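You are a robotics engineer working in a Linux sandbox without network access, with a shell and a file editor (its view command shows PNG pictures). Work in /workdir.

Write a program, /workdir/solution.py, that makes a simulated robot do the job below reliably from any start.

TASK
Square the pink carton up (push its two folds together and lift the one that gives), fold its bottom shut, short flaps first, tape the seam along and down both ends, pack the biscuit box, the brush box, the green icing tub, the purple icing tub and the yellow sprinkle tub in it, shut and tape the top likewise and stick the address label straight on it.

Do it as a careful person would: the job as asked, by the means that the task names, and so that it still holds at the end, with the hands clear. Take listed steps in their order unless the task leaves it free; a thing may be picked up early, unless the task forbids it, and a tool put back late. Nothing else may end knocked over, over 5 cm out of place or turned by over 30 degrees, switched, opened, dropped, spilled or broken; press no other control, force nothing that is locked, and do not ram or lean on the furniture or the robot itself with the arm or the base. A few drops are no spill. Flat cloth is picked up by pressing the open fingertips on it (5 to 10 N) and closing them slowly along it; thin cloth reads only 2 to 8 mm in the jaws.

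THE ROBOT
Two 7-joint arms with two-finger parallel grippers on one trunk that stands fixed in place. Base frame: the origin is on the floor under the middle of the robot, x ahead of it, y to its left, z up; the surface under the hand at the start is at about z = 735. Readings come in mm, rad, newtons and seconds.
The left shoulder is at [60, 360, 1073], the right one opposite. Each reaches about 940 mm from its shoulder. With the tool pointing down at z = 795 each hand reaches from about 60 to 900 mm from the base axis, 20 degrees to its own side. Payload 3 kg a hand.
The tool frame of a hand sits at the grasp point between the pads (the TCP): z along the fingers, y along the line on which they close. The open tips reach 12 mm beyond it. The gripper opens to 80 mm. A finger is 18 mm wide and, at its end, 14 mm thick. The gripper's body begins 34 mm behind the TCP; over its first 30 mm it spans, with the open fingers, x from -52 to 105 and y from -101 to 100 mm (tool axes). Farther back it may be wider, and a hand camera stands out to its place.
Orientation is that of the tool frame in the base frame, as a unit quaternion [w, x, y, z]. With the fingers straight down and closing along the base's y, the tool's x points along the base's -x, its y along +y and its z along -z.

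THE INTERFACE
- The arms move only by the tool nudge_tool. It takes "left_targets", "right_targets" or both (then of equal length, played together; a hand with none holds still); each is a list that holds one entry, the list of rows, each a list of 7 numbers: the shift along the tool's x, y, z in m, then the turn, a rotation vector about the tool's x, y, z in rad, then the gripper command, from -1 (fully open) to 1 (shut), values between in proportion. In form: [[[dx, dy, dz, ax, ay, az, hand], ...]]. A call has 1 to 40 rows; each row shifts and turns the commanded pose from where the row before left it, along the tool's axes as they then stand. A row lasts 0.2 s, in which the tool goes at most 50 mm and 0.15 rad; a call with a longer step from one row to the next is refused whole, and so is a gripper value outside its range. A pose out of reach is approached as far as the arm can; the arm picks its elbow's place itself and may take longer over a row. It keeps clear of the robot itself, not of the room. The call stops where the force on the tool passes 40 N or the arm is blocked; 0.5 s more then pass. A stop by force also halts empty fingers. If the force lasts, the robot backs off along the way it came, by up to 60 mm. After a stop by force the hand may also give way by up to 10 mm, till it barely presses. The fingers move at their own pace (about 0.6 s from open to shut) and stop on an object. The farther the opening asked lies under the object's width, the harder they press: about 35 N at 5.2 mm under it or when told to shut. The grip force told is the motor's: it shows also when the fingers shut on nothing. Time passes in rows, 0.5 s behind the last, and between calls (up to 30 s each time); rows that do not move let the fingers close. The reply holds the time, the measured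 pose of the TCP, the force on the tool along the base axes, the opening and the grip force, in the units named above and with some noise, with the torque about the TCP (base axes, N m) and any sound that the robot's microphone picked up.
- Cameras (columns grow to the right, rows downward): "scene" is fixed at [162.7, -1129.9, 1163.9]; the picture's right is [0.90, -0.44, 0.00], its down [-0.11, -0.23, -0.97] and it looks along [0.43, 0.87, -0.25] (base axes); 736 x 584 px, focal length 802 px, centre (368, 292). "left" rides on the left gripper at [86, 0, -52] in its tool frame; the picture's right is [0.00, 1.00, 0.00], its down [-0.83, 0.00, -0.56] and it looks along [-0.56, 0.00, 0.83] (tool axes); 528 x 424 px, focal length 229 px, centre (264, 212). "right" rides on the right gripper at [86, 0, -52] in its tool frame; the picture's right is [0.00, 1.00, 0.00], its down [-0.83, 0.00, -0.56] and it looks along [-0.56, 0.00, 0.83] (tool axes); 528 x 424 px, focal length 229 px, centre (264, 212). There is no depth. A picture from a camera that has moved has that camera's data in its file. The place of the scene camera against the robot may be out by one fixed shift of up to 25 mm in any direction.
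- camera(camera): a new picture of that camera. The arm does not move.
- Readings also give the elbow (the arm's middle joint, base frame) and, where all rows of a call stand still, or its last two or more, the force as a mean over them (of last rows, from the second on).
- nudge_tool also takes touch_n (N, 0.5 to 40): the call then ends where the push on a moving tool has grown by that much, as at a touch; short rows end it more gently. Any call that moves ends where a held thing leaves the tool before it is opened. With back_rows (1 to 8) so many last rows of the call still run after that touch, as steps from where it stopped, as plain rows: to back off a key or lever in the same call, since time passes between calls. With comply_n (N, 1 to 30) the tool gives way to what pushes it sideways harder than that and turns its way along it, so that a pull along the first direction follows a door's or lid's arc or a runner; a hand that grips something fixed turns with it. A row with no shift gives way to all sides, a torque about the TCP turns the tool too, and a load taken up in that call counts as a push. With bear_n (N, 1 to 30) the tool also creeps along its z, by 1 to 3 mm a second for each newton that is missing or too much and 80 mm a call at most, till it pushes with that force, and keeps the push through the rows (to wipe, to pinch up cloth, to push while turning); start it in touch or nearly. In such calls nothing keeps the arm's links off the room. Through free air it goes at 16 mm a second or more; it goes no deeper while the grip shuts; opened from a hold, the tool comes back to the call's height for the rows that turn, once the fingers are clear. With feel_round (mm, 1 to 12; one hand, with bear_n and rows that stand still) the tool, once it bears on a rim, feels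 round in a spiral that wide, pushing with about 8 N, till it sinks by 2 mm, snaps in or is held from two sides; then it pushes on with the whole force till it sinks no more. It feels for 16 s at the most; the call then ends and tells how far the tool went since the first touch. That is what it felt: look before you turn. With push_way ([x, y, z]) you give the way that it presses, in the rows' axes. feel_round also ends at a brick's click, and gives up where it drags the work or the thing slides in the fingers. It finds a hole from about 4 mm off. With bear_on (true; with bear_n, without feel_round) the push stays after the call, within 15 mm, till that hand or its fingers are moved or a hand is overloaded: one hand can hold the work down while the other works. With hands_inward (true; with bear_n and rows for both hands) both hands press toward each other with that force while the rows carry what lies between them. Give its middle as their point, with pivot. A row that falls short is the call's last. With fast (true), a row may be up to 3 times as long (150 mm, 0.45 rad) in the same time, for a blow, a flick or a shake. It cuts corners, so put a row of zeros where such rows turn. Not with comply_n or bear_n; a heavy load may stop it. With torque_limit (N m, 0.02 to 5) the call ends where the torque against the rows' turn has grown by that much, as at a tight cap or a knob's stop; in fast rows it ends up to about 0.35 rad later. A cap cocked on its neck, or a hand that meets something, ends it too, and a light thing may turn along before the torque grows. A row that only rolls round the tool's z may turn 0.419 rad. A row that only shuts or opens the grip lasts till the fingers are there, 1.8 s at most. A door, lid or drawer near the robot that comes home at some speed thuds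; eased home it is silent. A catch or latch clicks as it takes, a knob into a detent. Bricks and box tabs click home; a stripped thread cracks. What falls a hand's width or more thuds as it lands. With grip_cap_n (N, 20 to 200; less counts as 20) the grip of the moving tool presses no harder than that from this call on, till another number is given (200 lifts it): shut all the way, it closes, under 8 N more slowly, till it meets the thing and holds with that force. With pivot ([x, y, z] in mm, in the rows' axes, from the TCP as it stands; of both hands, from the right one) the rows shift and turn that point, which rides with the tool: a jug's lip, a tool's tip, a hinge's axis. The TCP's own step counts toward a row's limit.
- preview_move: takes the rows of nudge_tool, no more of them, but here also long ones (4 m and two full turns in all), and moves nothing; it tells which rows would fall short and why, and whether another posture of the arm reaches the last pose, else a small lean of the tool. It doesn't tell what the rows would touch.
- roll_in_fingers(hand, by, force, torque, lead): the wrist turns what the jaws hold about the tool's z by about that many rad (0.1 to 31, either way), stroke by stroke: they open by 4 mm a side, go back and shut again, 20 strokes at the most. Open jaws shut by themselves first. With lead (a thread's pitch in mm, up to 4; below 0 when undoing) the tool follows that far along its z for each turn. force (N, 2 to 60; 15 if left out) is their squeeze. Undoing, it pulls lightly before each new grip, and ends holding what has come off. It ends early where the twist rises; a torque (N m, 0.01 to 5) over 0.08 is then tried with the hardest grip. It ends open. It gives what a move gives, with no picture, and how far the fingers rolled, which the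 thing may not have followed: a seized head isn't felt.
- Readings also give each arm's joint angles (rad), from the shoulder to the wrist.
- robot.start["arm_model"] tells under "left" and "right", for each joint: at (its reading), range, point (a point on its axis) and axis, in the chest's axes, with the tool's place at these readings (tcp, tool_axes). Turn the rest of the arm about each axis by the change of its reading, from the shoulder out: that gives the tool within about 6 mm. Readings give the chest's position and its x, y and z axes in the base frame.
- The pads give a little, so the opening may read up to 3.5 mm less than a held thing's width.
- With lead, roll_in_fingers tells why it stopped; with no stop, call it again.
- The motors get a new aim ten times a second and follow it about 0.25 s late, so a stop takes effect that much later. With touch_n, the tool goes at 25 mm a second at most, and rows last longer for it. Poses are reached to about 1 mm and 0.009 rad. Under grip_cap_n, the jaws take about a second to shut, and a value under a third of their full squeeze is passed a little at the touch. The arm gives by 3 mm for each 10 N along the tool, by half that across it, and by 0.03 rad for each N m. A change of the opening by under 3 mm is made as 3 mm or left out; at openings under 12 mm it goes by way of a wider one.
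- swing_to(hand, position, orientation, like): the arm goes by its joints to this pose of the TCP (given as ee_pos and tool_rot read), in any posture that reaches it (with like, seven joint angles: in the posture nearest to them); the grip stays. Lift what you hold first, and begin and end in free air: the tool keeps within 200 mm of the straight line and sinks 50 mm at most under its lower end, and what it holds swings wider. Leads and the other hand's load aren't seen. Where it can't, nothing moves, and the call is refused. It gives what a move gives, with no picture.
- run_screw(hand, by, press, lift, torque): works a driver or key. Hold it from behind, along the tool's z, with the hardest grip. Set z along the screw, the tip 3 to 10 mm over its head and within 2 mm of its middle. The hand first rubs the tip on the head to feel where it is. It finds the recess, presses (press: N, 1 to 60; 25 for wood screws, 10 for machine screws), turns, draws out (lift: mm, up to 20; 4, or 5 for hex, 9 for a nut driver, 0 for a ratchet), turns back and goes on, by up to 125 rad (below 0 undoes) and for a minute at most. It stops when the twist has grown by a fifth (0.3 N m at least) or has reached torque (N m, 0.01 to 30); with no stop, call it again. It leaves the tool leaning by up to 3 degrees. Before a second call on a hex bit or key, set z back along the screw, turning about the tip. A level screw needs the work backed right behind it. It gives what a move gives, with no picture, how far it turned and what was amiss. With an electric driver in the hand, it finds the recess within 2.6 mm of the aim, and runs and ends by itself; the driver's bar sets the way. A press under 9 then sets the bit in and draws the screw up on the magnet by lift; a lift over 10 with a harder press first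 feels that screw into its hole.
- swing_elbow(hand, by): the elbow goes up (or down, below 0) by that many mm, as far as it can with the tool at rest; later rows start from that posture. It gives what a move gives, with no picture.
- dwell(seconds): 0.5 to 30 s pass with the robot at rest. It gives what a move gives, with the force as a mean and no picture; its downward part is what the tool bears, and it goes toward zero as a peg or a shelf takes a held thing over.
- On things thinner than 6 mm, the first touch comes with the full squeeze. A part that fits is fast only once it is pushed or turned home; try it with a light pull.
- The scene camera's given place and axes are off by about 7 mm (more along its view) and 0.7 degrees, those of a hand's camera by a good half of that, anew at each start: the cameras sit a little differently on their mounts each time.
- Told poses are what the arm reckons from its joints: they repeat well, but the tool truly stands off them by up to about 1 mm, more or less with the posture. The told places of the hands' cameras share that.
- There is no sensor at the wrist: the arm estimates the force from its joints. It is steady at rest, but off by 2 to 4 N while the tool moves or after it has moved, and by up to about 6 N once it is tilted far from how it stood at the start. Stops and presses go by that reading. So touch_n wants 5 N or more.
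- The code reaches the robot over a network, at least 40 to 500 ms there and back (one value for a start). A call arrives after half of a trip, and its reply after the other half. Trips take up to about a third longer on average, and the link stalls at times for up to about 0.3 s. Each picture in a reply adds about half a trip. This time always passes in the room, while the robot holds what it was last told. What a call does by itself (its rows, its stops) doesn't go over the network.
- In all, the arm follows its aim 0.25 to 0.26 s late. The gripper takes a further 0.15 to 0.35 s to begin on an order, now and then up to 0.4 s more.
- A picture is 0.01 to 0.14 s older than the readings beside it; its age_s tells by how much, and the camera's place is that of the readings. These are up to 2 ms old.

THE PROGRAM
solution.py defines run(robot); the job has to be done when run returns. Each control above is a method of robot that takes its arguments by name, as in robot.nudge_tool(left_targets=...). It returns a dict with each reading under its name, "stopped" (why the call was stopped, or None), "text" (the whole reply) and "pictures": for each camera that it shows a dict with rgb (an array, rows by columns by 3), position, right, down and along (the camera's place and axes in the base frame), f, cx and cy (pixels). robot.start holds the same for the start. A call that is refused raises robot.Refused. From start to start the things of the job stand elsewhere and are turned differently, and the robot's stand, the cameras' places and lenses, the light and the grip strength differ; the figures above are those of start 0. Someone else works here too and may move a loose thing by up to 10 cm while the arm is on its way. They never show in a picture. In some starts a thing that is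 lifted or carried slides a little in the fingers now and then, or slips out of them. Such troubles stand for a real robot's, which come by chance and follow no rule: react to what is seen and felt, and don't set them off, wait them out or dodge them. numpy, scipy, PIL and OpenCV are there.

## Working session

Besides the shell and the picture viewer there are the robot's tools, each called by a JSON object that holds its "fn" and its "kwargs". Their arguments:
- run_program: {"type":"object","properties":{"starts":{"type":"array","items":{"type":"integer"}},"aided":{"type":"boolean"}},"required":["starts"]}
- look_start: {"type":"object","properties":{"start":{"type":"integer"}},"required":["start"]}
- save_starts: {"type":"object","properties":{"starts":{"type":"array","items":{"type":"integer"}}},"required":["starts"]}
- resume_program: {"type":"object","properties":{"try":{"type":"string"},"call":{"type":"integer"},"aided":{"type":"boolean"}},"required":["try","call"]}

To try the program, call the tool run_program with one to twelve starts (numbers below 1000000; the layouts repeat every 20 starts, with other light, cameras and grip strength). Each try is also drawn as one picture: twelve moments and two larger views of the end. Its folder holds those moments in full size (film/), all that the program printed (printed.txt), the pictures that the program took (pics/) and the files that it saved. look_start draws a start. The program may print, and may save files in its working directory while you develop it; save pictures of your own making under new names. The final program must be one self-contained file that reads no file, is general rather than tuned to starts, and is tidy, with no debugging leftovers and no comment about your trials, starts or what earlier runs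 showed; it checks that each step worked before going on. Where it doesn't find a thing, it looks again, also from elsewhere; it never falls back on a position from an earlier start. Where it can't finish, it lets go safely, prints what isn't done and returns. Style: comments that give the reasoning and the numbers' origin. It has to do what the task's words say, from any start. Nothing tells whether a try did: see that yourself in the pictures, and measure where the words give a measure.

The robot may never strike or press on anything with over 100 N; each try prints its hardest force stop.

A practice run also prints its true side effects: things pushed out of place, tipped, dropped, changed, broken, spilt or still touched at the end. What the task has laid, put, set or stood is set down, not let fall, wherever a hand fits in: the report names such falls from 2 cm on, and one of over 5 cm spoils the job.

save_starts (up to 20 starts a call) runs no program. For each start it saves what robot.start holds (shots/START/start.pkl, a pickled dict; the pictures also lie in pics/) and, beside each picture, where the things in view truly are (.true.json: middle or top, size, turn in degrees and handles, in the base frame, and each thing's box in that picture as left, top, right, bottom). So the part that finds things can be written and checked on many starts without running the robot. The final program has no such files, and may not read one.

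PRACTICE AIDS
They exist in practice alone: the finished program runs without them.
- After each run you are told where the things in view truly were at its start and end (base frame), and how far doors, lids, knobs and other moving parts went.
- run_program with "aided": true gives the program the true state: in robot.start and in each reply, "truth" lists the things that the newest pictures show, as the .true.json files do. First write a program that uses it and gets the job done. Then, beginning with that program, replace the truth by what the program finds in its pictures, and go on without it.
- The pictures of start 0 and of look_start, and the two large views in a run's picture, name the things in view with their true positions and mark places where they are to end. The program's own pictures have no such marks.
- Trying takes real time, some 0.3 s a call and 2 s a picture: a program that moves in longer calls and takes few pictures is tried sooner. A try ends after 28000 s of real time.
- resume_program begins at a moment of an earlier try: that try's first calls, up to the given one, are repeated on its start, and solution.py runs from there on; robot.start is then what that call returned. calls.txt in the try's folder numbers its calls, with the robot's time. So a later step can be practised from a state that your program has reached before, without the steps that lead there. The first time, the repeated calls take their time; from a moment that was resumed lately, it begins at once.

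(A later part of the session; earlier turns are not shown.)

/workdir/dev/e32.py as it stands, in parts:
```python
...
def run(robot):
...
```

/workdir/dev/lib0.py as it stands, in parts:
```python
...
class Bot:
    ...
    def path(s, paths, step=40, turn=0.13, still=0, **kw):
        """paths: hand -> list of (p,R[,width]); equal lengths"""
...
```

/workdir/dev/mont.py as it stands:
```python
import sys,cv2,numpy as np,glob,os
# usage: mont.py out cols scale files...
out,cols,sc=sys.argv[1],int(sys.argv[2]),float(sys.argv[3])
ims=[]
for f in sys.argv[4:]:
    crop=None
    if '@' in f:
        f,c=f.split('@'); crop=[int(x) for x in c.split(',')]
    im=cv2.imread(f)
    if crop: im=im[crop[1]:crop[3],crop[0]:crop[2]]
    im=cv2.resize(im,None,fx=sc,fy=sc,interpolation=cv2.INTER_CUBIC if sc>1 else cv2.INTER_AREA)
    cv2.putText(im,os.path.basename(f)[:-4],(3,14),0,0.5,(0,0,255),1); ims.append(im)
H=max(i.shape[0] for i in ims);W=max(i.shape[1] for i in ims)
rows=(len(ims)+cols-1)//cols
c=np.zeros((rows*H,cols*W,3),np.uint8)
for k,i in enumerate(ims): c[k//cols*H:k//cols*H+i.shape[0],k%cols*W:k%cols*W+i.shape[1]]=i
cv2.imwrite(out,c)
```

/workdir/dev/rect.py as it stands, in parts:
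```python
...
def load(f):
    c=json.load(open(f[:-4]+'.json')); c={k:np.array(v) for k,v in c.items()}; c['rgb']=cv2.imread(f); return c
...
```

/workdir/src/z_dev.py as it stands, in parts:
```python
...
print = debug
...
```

```bash
cd /workdir; ls runs/066_start4 | head -20; ls runs/066_start4/pics | head -30; ls runs/066_start4/pics | wc -l; python3 - <<'E'
import json
for l in open('runs/066_start4/looks.jsonl'):
    d=json.loads(l); print(d['n'],d['kind'],d['step'],d['cams'],len(d['truth']))
E
cat runs/066_start4/pics/000_left.json; cat dev/truths.py dev/off2.py
```

```text
calls.txt
film
film.png
log.txt
looks.jsonl
pics
printed.txt
solution.py
000_left.json
000_left.png
000_right.json
000_right.png
000_scene.json
000_scene.png
003_scene.json
003_scene.png
004_left.json
004_left.png
005_right.json
005_right.png
008_left.json
008_left.png
010_right.json
010_right.png
014_left.json
014_left.png
015_right.json
015_right.png
016_scene.json
016_scene.png
017_left.json
017_left.png
018_right.json
018_right.png
023_scene.json
023_scene.png
024_left.json
024_left.png
332
5 survey survey ['scene', 'left', 'right'] 13
9 survey survey ['left', 'right'] 16
13 survey survey ['left', 'right'] 16
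16 tube stand ['scene', 'left', 'right'] 16
22 tube stand ['scene', 'left', 'right'] 17
34 tube stand ['scene', 'left', 'right'] 17
37 tube stand ['scene', 'left', 'right'] 16
43 tube stand ['scene', 'left', 'right'] 17
51 box stand ['scene', 'left', 'right'] 16
57 box splay ['scene', 'left', 'right'] 17
66 box short ['scene', 'left', 'right'] 17
76 box long ['scene', 'left', 'right'] 17
85 box seal ['scene', 'left', 'right'] 16
89 gun seal ['right'] 16
96 gun in hand seal ['scene', 'right'] 16
106 box seal ['scene', 'left', 'right'] 18
120 gun in hand seal ['scene', 'right'] 16
138 box seal ['scene', 'left', 'right'] 18
145 box seal ['scene', 'left', 'right'] 17
170 gun in hand seal ['scene', 'right'] 17
180 box seal ['scene', 'left', 'right'] 19
182 far seal ['left'] 16
186 box turn ['scene', 'left', 'right'] 17
192 box turn ['scene', 'left', 'right'] 18
201 box turn ['scene', 'left', 'right'] 18
206 box splay long ['scene', 'left', 'right'] 18
216 box splay short ['scene', 'left', 'right'] 18
223 box splay short ['scene', 'left', 'right'] 19
227 thing green icing tub pack ['right'] 14
229 thing green icing tub pack ['right'] 16
237 box pack ['scene', 'left', 'right'] 17
241 in green icing tub pack ['right'] 16
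245 packed green icing tub pack ['right'] 16
249 thing purple icing tub pack ['left'] 12
251 thing purple icing tub pack ['left'] 15
259 box pack ['scene', 'left', 'right'] 16
263 in purple icing tub pack ['left'] 16
267 packed purple icing tub pack ['left'] 16
271 thing yellow sprinkle tub pack ['left'] 16
273 thing yellow sprinkle tub pack ['left'] 16
281 box pack ['scene', 'left', 'right'] 17
285 in yellow sprinkle tub pack ['left'] 16
289 packed yellow sprinkle tub pack ['left'] 16
293 thing biscuit box pack ['left'] 16
295 thing biscuit box pack ['left'] 16
303 box pack ['scene', 'left', 'right'] 17
307 in biscuit box pack ['left'] 16
311 packed biscuit box pack ['left'] 16
315 thing brush box pack ['right'] 16
317 thing brush box pack ['right'] 16
325 box pack ['scene', 'left', 'right'] 17
329 in brush box pack ['right'] 16
333 packed brush box pack ['right'] 16
339 box pack ['scene', 'left', 'right'] 16
345 box pack ['scene', 'left', 'right'] 17
351 box top short ['scene', 'left', 'right'] 20
362 box top long ['scene', 'left', 'right'] 19
371 box top seal ['scene', 'left', 'right'] 12
375 gun top seal ['right'] 14
382 gun in hand top seal ['scene', 'right'] 11
392 box top seal ['scene', 'left', 'right'] 15
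406 gun in hand top seal ['scene', 'right'] 14
423 box top seal ['scene', 'left', 'right'] 14
430 box top seal ['scene', 'left', 'right'] 14
453 gun in hand top seal ['scene', 'right'] 7
463 box top seal ['scene', 'left', 'right'] 9
465 far top seal ['left'] 13
470 label label ['scene', 'left'] 13
473 label label ['scene', 'left'] 12
476  label ['scene', 'left'] 12
479  label ['scene', 'left'] 12
482  label ['scene', 'left'] 12
485  label ['scene', 'left'] 12
488  label ['scene', 'left'] 12
491  label ['scene', 'left'] 12
494  label ['scene', 'left'] 11
{"position": [430.3, 284.0, 1121.9], "right": [-0.0073, 1.0, -0.001], "down": [0.8276, 0.0066, 0.5612], "along": [0.5612, 0.0033, -0.8277], "f": 229.4, "cx": 264.0, "cy": 212.0, "age_s": 0.048}import json,glob
def things(i):
    seen={}
    for f in sorted(glob.glob(f'/workdir/shots/{i}/pics/000_*.true.json')):
        for t in json.load(open(f))['things']: seen[t['name']]=t
    return seen
def carton(i):
    T=things(i)
    if 'pink carton' in T: c=T['pink carton']; return A(*c['centre']),c['yaw']
    w=T.get('pink carton back wall') 
    v=-A(*w['axis'])*np.sign(-w['axis'][0]); u=np.cross(v,Z)
    return A(*w['centre'][:2],737)-u*150, round(float(np.degrees(np.arctan2(u[1],u[0]))))
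import sys,time
src=open('/workdir/solution.py').read().replace("_LOG = open('log.txt', 'w')","_LOG = sys.stdout")
exec(src)
arms={k:Arm(MODEL[k],vec(0,0,1073),sd) for k,sd in zip(HANDS,(1,-1))}
NOW={'left': vec(0.27, -0.4, -0.07, 2.36, -0.03, 1.18, 0.22), 'right': vec(0.06, -0.4, 0.11, 2.36, 0.05, 1.18, 0.15)}
```

```bash
cd /workdir; python3 - <<'E'
import json
L=[json.loads(l) for l in open('runs/066_start4/looks.jsonl')]
for k,t in L[0]['truth'].items(): print(k,{a:b for a,b in t.items() if a!='name'})
E
```

```text
pink carton {'centre': [505.0, 48.0, 737.0], 'size': [210.0, 101.0, 4.0], 'yaw': -88.0, 'tilt': 0, 'foot_top_z': [735.0, 738.0]}
biscuit box {'centre': [765.0, 119.0, 752.0], 'size': [105.0, 52.0, 34.0], 'yaw': -30.0, 'tilt': 0, 'foot_top_z': [735.0, 769.0]}
pink carton inside {'top': [460.0, 46.0, 813.0], 'size': [198.0, 138.0], 'yaw': -88.0}
brush box {'centre': [735.0, -85.0, 745.0], 'size': [140.0, 34.0, 20.0], 'yaw': -105.0, 'tilt': 0, 'foot_top_z': [735.0, 755.0]}
green icing tub {'centre': [747.0, -213.0, 753.0], 'size': [48.0, 48.0, 36.0], 'yaw': -69.0, 'tilt': 0, 'foot_top_z': [735.0, 771.0]}
purple icing tub {'centre': [537.0, 416.0, 753.0], 'size': [48.0, 48.0, 36.0], 'yaw': -84.0, 'tilt': 0, 'foot_top_z': [735.0, 771.0]}
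yellow sprinkle tub {'centre': [409.0, 281.0, 753.0], 'size': [48.0, 48.0, 36.0], 'yaw': -60.0, 'tilt': 0, 'foot_top_z': [735.0, 771.0]}
address label {'centre': [744.0, 262.0, 810.0], 'size': [76.0, 114.0, 0.0], 'yaw': -62.0, 'tilt': 0, 'foot_top_z': [809.0, 811.0]}
red tape gun {'centre': [541.0, -348.0, 764.0], 'size': [307.0, 125.0, 58.0], 'yaw': 9.0, 'tilt': 0, 'foot_top_z': [735.0, 793.0], 'handles': [[452.0, -381.0, 764.0]]}
pink carton right wall {'centre': [513.0, -132.0, 739.0], 'moves': 'turns', 'axis': [-1.0, -0.04, 0.0], 'pivot': [509.0, -57.0, 738.0], 'now': 2.0, 'shut_open': [90.0, 0.0]}
pink carton right bottom flap {'centre': [428.0, -136.0, 739.0], 'handles': [[397.0, -113.0, 739.0]], 'moves': 'turns', 'axis': [-0.04, 1.0, -0.03], 'pivot': [466.0, -134.0, 739.0], 'now': -0.0, 'shut_open': [90.0, 0.0]}
pink carton back wall {'centre': [511.0, -102.0, 746.0], 'moves': 'turns', 'axis': [-1.0, -0.04, 0.0], 'pivot': [516.0, -207.0, 744.0], 'now': 178.0, 'shut_open': [90.0, 0.0]}
pink carton back bottom flap {'centre': [423.0, -106.0, 746.0], 'handles': [[394.0, -141.0, 746.0]], 'moves': 'turns', 'axis': [0.04, -1.0, 0.0], 'pivot': [461.0, -104.0, 746.0], 'now': 0.0, 'shut_open': [90.0, 0.0]}
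```

```bash
cd /workdir; cat > dev/data.py <<'E'
"""Looks of a run with their pictures."""
import json,glob,os,cv2,numpy as np
def picture(f):
    c=json.load(open(f[:-4]+'.json')); c['rgb']=cv2.imread(f)[...,::-1].copy(); c['file']=f; return c
def looks(run):
    d=f'/workdir/runs/{run}'
    files=sorted(f for f in glob.glob(d+'/pics/*.png') if not os.path.basename(f).startswith('000_'))
    out=[];i=0
    for l in open(d+'/looks.jsonl'):
        L=json.loads(l); L['files']={}
        for c in L['cams']:
            if i>=len(files): return out
            assert files[i].endswith(f'_{c}.png'),(files[i],c)
            L['files'][c]=files[i]; i+=1
        out.append(L)
    return out
E
python3 - <<'E'
import sys; sys.path.insert(0,'dev')
from data import *
for r in ['066_start4','066_start14','066_start0','066_start13','066_start17','066_start8']:
    L=looks(r); print(r,len(L))
L=looks('066_start4')
fs=[]
for l in L:
    if l['kind']=='box' and l['n'] in (51,57,66,76): fs+=list(l['files'].values())
import subprocess
subprocess.run(['python3','dev/mont.py','v/a.png','3','0.7']+fs)
E
```

```text
066_start4 76
066_start14 84
066_start0 60
066_start13 42
066_start17 12
066_start8 6
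```

View /workdir/v/a.png

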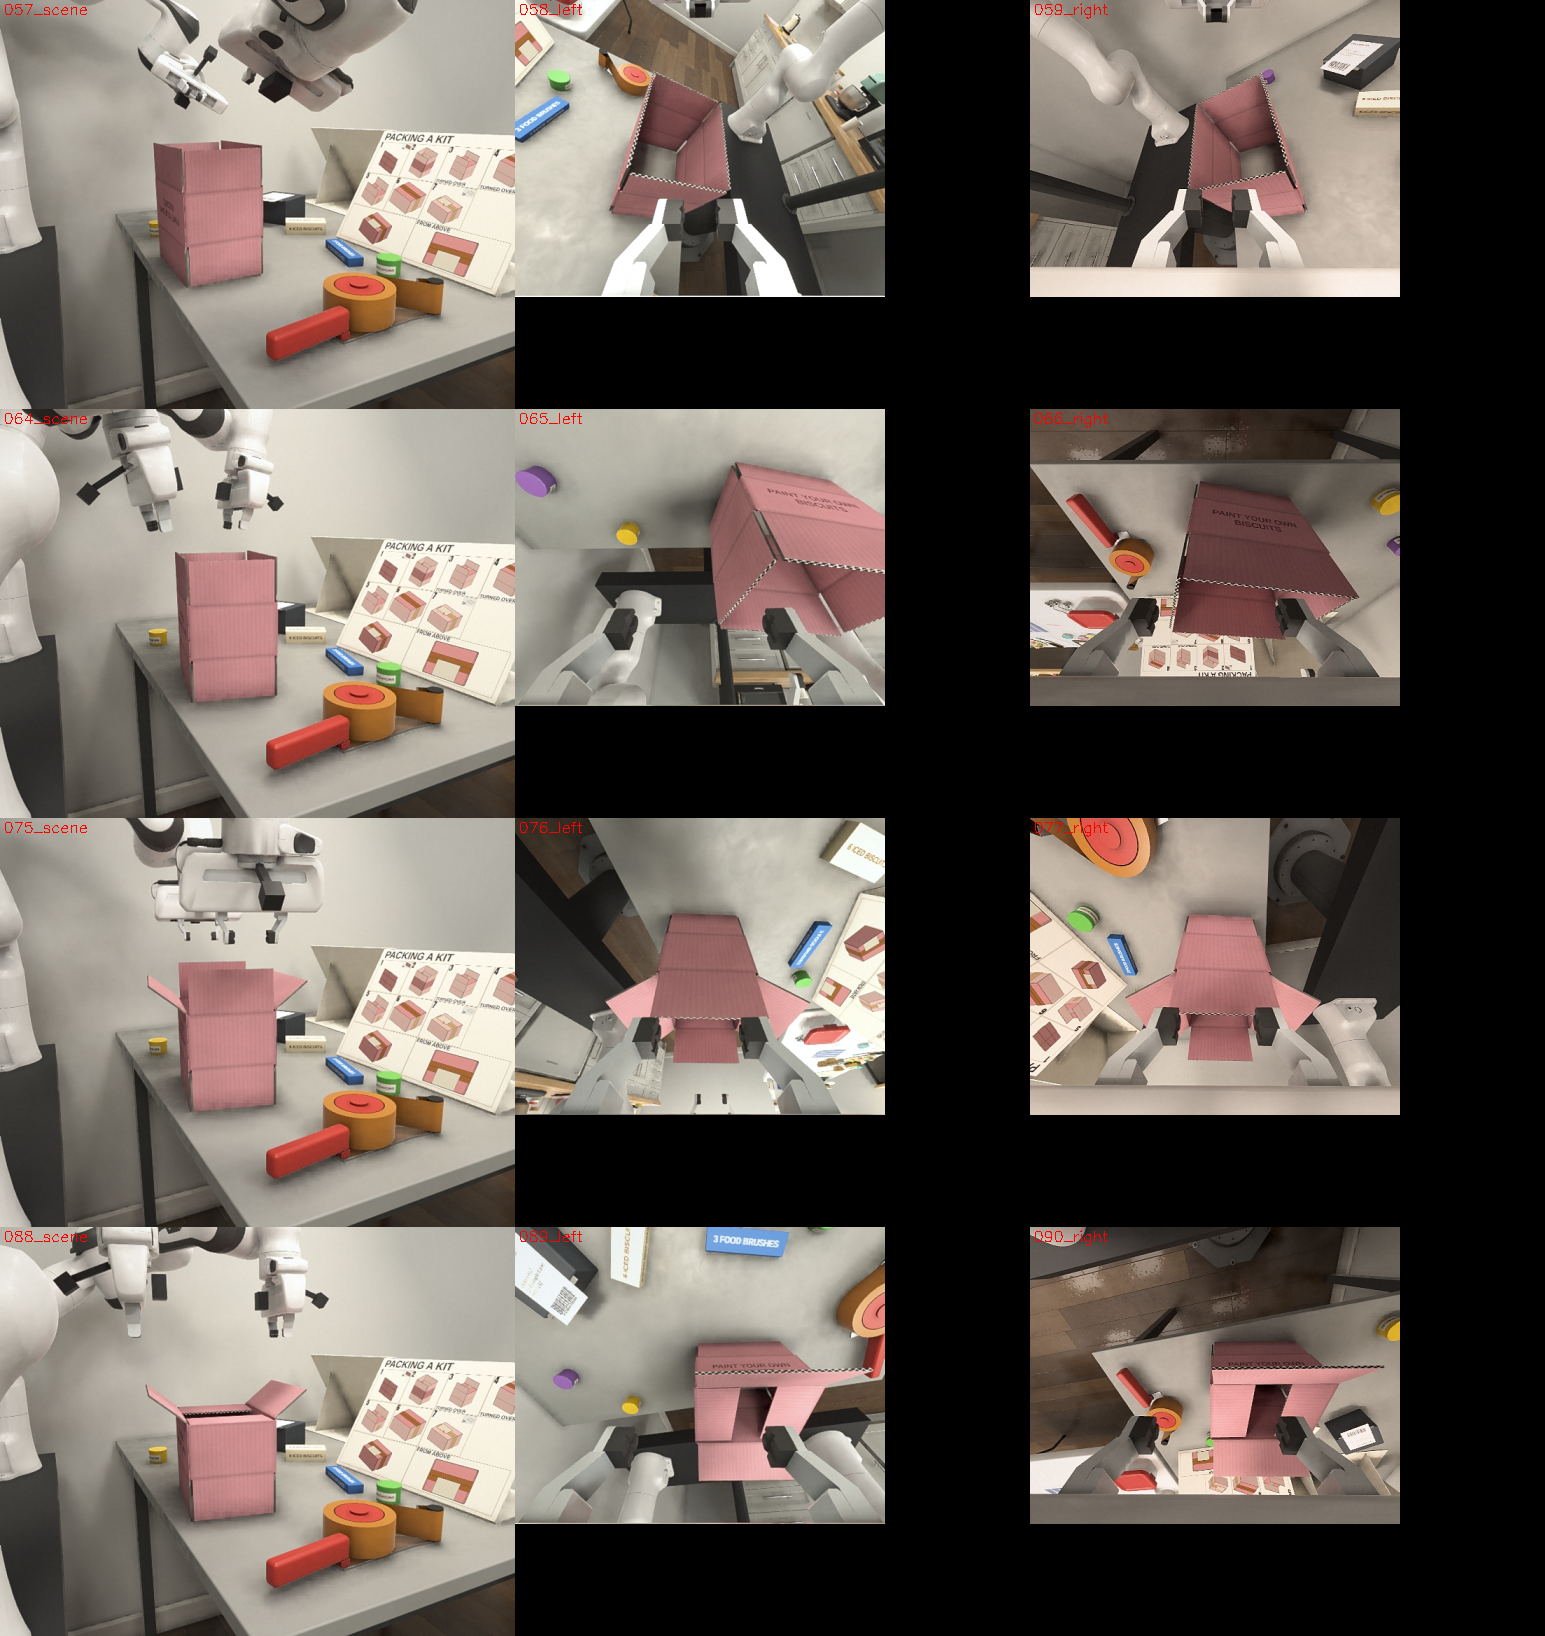

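```bash
cd /workdir; cat > dev/col.py <<'E'
import sys; sys.path.insert(0,'dev')
from data import *
from truths import things
def proj(c,P):
    d=np.asarray(P,float)-c['position']; z=d@c['along']
    return np.stack([c['cx']+c['f']*(d@c['right'])/z-0.5, c['cy']+c['f']*(d@c['down'])/z-0.5],-1),z
def samp(c,P):
    uv,z=proj(c,P); h,w=c['rgb'].shape[:2]; ok=(z>20)&(uv[:,0]>0)&(uv[:,0]<w-1)&(uv[:,1]>0)&(uv[:,1]<h-1)
    return c['rgb'][uv[ok,1].round().astype(int),uv[ok,0].round().astype(int)].astype(float)
def gain(c):
    g=np.array([[x,y,735] for x in range(400,760,8) for y in range(-450,450,8)]); s=samp(c,g)
    s=s[(s.max(1)-s.min(1)<0.22*s.max(1))&(s.min(1)>50)&(s.max(1)<250)]
    return np.median(s/s.mean(1,keepdims=True),0),np.median(s.mean(1)),len(s)
def hsv(s):
    h=cv2.cvtColor((s/255).astype(np.float32)[None],cv2.COLOR_RGB2HSV)[0]; return h
if __name__=='__main__':
  import collections
  R=collections.defaultdict(list)
  for run in ['066_start4','066_start14','066_start0','066_start13','066_start17','066_start8']:
    L=looks(run); T={}
    for l in L[:3]: T.update(l['truth'])
    G=collections.defaultdict(list)
    for l in L:
        for cam,f in l['files'].items():
            c=picture(f); g,v,n=gain(c)
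            if n>300: G[cam].append([*g,v])
    print(run,{k:(np.round(np.mean(v,0),3).tolist(),np.round(np.std(v,0),3).tolist()) for k,v in G.items()})
    for l in L[:3]:
        for cam,f in l['files'].items():
            c=picture(f); g,v,n=gain(c)
            for name,t in T.items():
                if 'foot_top_z' not in t: continue
                a=np.radians(t['yaw']); u=np.array([np.cos(a),np.sin(a),0]); w=np.array([-u[1],u[0],0])
                P=np.array([[*t['centre'][:2],t['foot_top_z'][1]]+i*u*t['size'][0]+j*w*t['size'][1] for i in np.linspace(-.3,.3,7) for j in np.linspace(-.3,.3,7)])
                if 'gun' in name: P=np.array([np.array(t['handles'][0])+[0,0,14]+i*u for i in range(-40,40,4)])
                s=samp(c,P)
                if len(s)>10:
                    h=hsv(np.median(s,0)[None]/g)[0]; R[name].append([(h[0]+60)%360-60,h[1],h[2]*255/v,h[2]*255])
  for k,v in R.items(): print(k,len(v),np.round(np.percentile(v,[5,25,50,75,95],axis=0).T,2).tolist())
E
python3 dev/col.py
```

```text
066_start4 {'scene': ([1.045, 1.012, 0.942, 177.033], [0.001, 0.001, 0.001, 5.978]), 'left': ([1.033, 1.019, 0.948, 173.812], [0.003, 0.002, 0.002, 13.248]), 'right': ([1.079, 1.002, 0.919, 156.83], [0.001, 0.001, 0.002, 10.483])}
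066_start14 {'scene': ([1.006, 1.016, 0.978, 148.141], [0.003, 0.001, 0.002, 3.5]), 'left': ([0.975, 1.014, 1.011, 154.418], [0.014, 0.002, 0.012, 14.713]), 'right': ([0.975, 1.013, 1.012, 145.775], [0.009, 0.002, 0.006, 12.636])}
066_start0 {'scene': ([1.025, 0.995, 0.98, 162.301], [0.002, 0.001, 0.001, 9.546]), 'left': ([1.013, 1.01, 0.977, 143.26], [0.01, 0.003, 0.013, 13.788]), 'right': ([1.038, 1.004, 0.957, 157.885], [0.002, 0.002, 0.001, 9.935])}
066_start13 {'scene': ([1.029, 1.007, 0.963, 143.028], [0.002, 0.001, 0.002, 7.628]), 'left': ([1.024, 1.005, 0.97, 148.901], [0.012, 0.007, 0.006, 15.089]), 'right': ([1.015, 1.009, 0.976, 162.059], [0.002, 0.001, 0.002, 14.531])}
066_start17 {'scene': ([0.988, 1.001, 1.012, 114.133], [0.003, 0.001, 0.002, 11.419]), 'left': ([1.004, 1.006, 0.991, 143.183], [0.002, 0.001, 0.001, 21.006]), 'right': ([0.991, 1.014, 0.995, 145.683], [0.003, 0.002, 0.001, 16.773])}
066_start8 {'scene': ([0.999, 0.996, 1.004, 122.042], [0.003, 0.002, 0.001, 5.817]), 'left': ([1.01, 0.994, 0.995, 142.694], [0.002, 0.001, 0.001, 20.799]), 'right': ([1.011, 1.002, 0.986, 147.667], [0.001, 0.001, 0.001, 6.185])}
pink carton 35 [[-13.58, -11.93, -11.32, -10.79, -9.66], [0.25, 0.28, 0.29, 0.29, 0.29], [1.28, 1.37, 1.42, 1.48, 1.56], [198.55, 207.02, 212.75, 223.94, 248.14]]
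biscuit box 37 [[30.56, 42.12, 46.54, 71.43, 218.12], [0.03, 0.07, 0.09, 0.14, 0.21], [0.86, 1.5, 1.59, 1.67, 1.74], [119.96, 227.0, 241.07, 254.52, 260.12]]
brush box 42 [[215.27, 216.26, 217.72, 218.62, 222.39], [0.37, 0.43, 0.49, 0.56, 0.59], [1.24, 1.31, 1.37, 1.4, 1.53], [184.66, 202.91, 209.77, 216.52, 232.21]]
green icing tub 36 [[34.25, 108.36, 109.27, 110.07, 111.07], [0.3, 0.41, 0.48, 0.51, 0.56], [0.87, 1.24, 1.29, 1.35, 1.44], [143.38, 187.11, 199.1, 208.13, 238.72]]
purple icing tub 27 [[263.11, 272.35, 273.52, 274.27, 274.95], [0.12, 0.37, 0.42, 0.43, 0.45], [0.62, 0.89, 1.1, 1.15, 1.27], [84.91, 136.74, 160.04, 175.59, 206.22]]
yellow sprinkle tub 30 [[17.57, 45.24, 47.39, 48.94, 52.28], [0.05, 0.51, 0.72, 0.77, 0.8], [0.47, 1.06, 1.24, 1.49, 1.57], [66.15, 159.84, 193.3, 225.42, 248.03]]
address label 35 [[-38.95, 174.93, 220.95, 241.41, 266.54], [0.01, 0.02, 0.02, 0.06, 0.11], [0.38, 1.52, 1.61, 1.69, 1.78], [51.35, 233.09, 249.47, 256.72, 263.28]]
red tape gun 25 [[0.05, 1.74, 1.92, 2.46, 31.81], [0.08, 0.44, 0.55, 0.59, 0.69], [0.55, 0.9, 1.18, 1.3, 1.38], [82.04, 143.66, 188.48, 203.03, 212.42]]
label feeder 23 [[-44.92, 29.04, 200.88, 221.37, 256.56], [0.01, 0.01, 0.02, 0.09, 0.11], [0.29, 1.48, 1.58, 1.65, 1.77], [48.57, 228.38, 252.11, 257.36, 261.91]]
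carton leaflet 2 [[31.56, 31.63, 31.7, 31.78, 31.84], [0.05, 0.05, 0.06, 0.06, 0.06], [1.37, 1.38, 1.4, 1.41, 1.42], [203.8, 205.04, 206.58, 208.12, 209.36]]
numpy/_core/fromnumeric.py:3860: RuntimeWarning: Mean of empty slice.
  return _methods._mean(a, axis=axis, dtype=dtype,
numpy/_core/_methods.py:136: RuntimeWarning: invalid value encountered in divide
  ret = um.true_divide(
numpy/_core/_methods.py:144: RuntimeWarning: invalid value encountered in scalar divide
  ret = ret.dtype.type(ret / rcount)
```

```bash
cd /workdir; python3 - <<'E'
import sys; sys.path.insert(0,'dev')
from data import *
L=looks('066_start14')
fs=[]
for l in L:
    if l['kind'].startswith(('thing','gun','label')) : print(l['n'],l['kind'],end='; ')
sel=[l for l in L if l['kind'].startswith('thing')][1::2]+[l for l in L if l['kind']=='gun'][:1]+[l for l in L if l['kind']=='gun in hand'][:1]+[l for l in L if l['kind']=='label'][:2]
for l in sel: fs.append(list(l['files'].values())[-1])
import subprocess
subprocess.run(['python3','dev/mont.py','v/a.png','3','1']+fs)
E
```

```text
89 gun; 96 gun in hand; 120 gun in hand; 169 gun in hand; 226 thing green icing tub; 228 thing green icing tub; 248 thing purple icing tub; 250 thing purple icing tub; 294 thing yellow sprinkle tub; 296 thing yellow sprinkle tub; 316 thing biscuit box; 318 thing biscuit box; 350 thing brush box; 352 thing brush box; 422 gun; 429 gun in hand; 453 gun in hand; 504 gun in hand; 521 label; 524 label; 
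```

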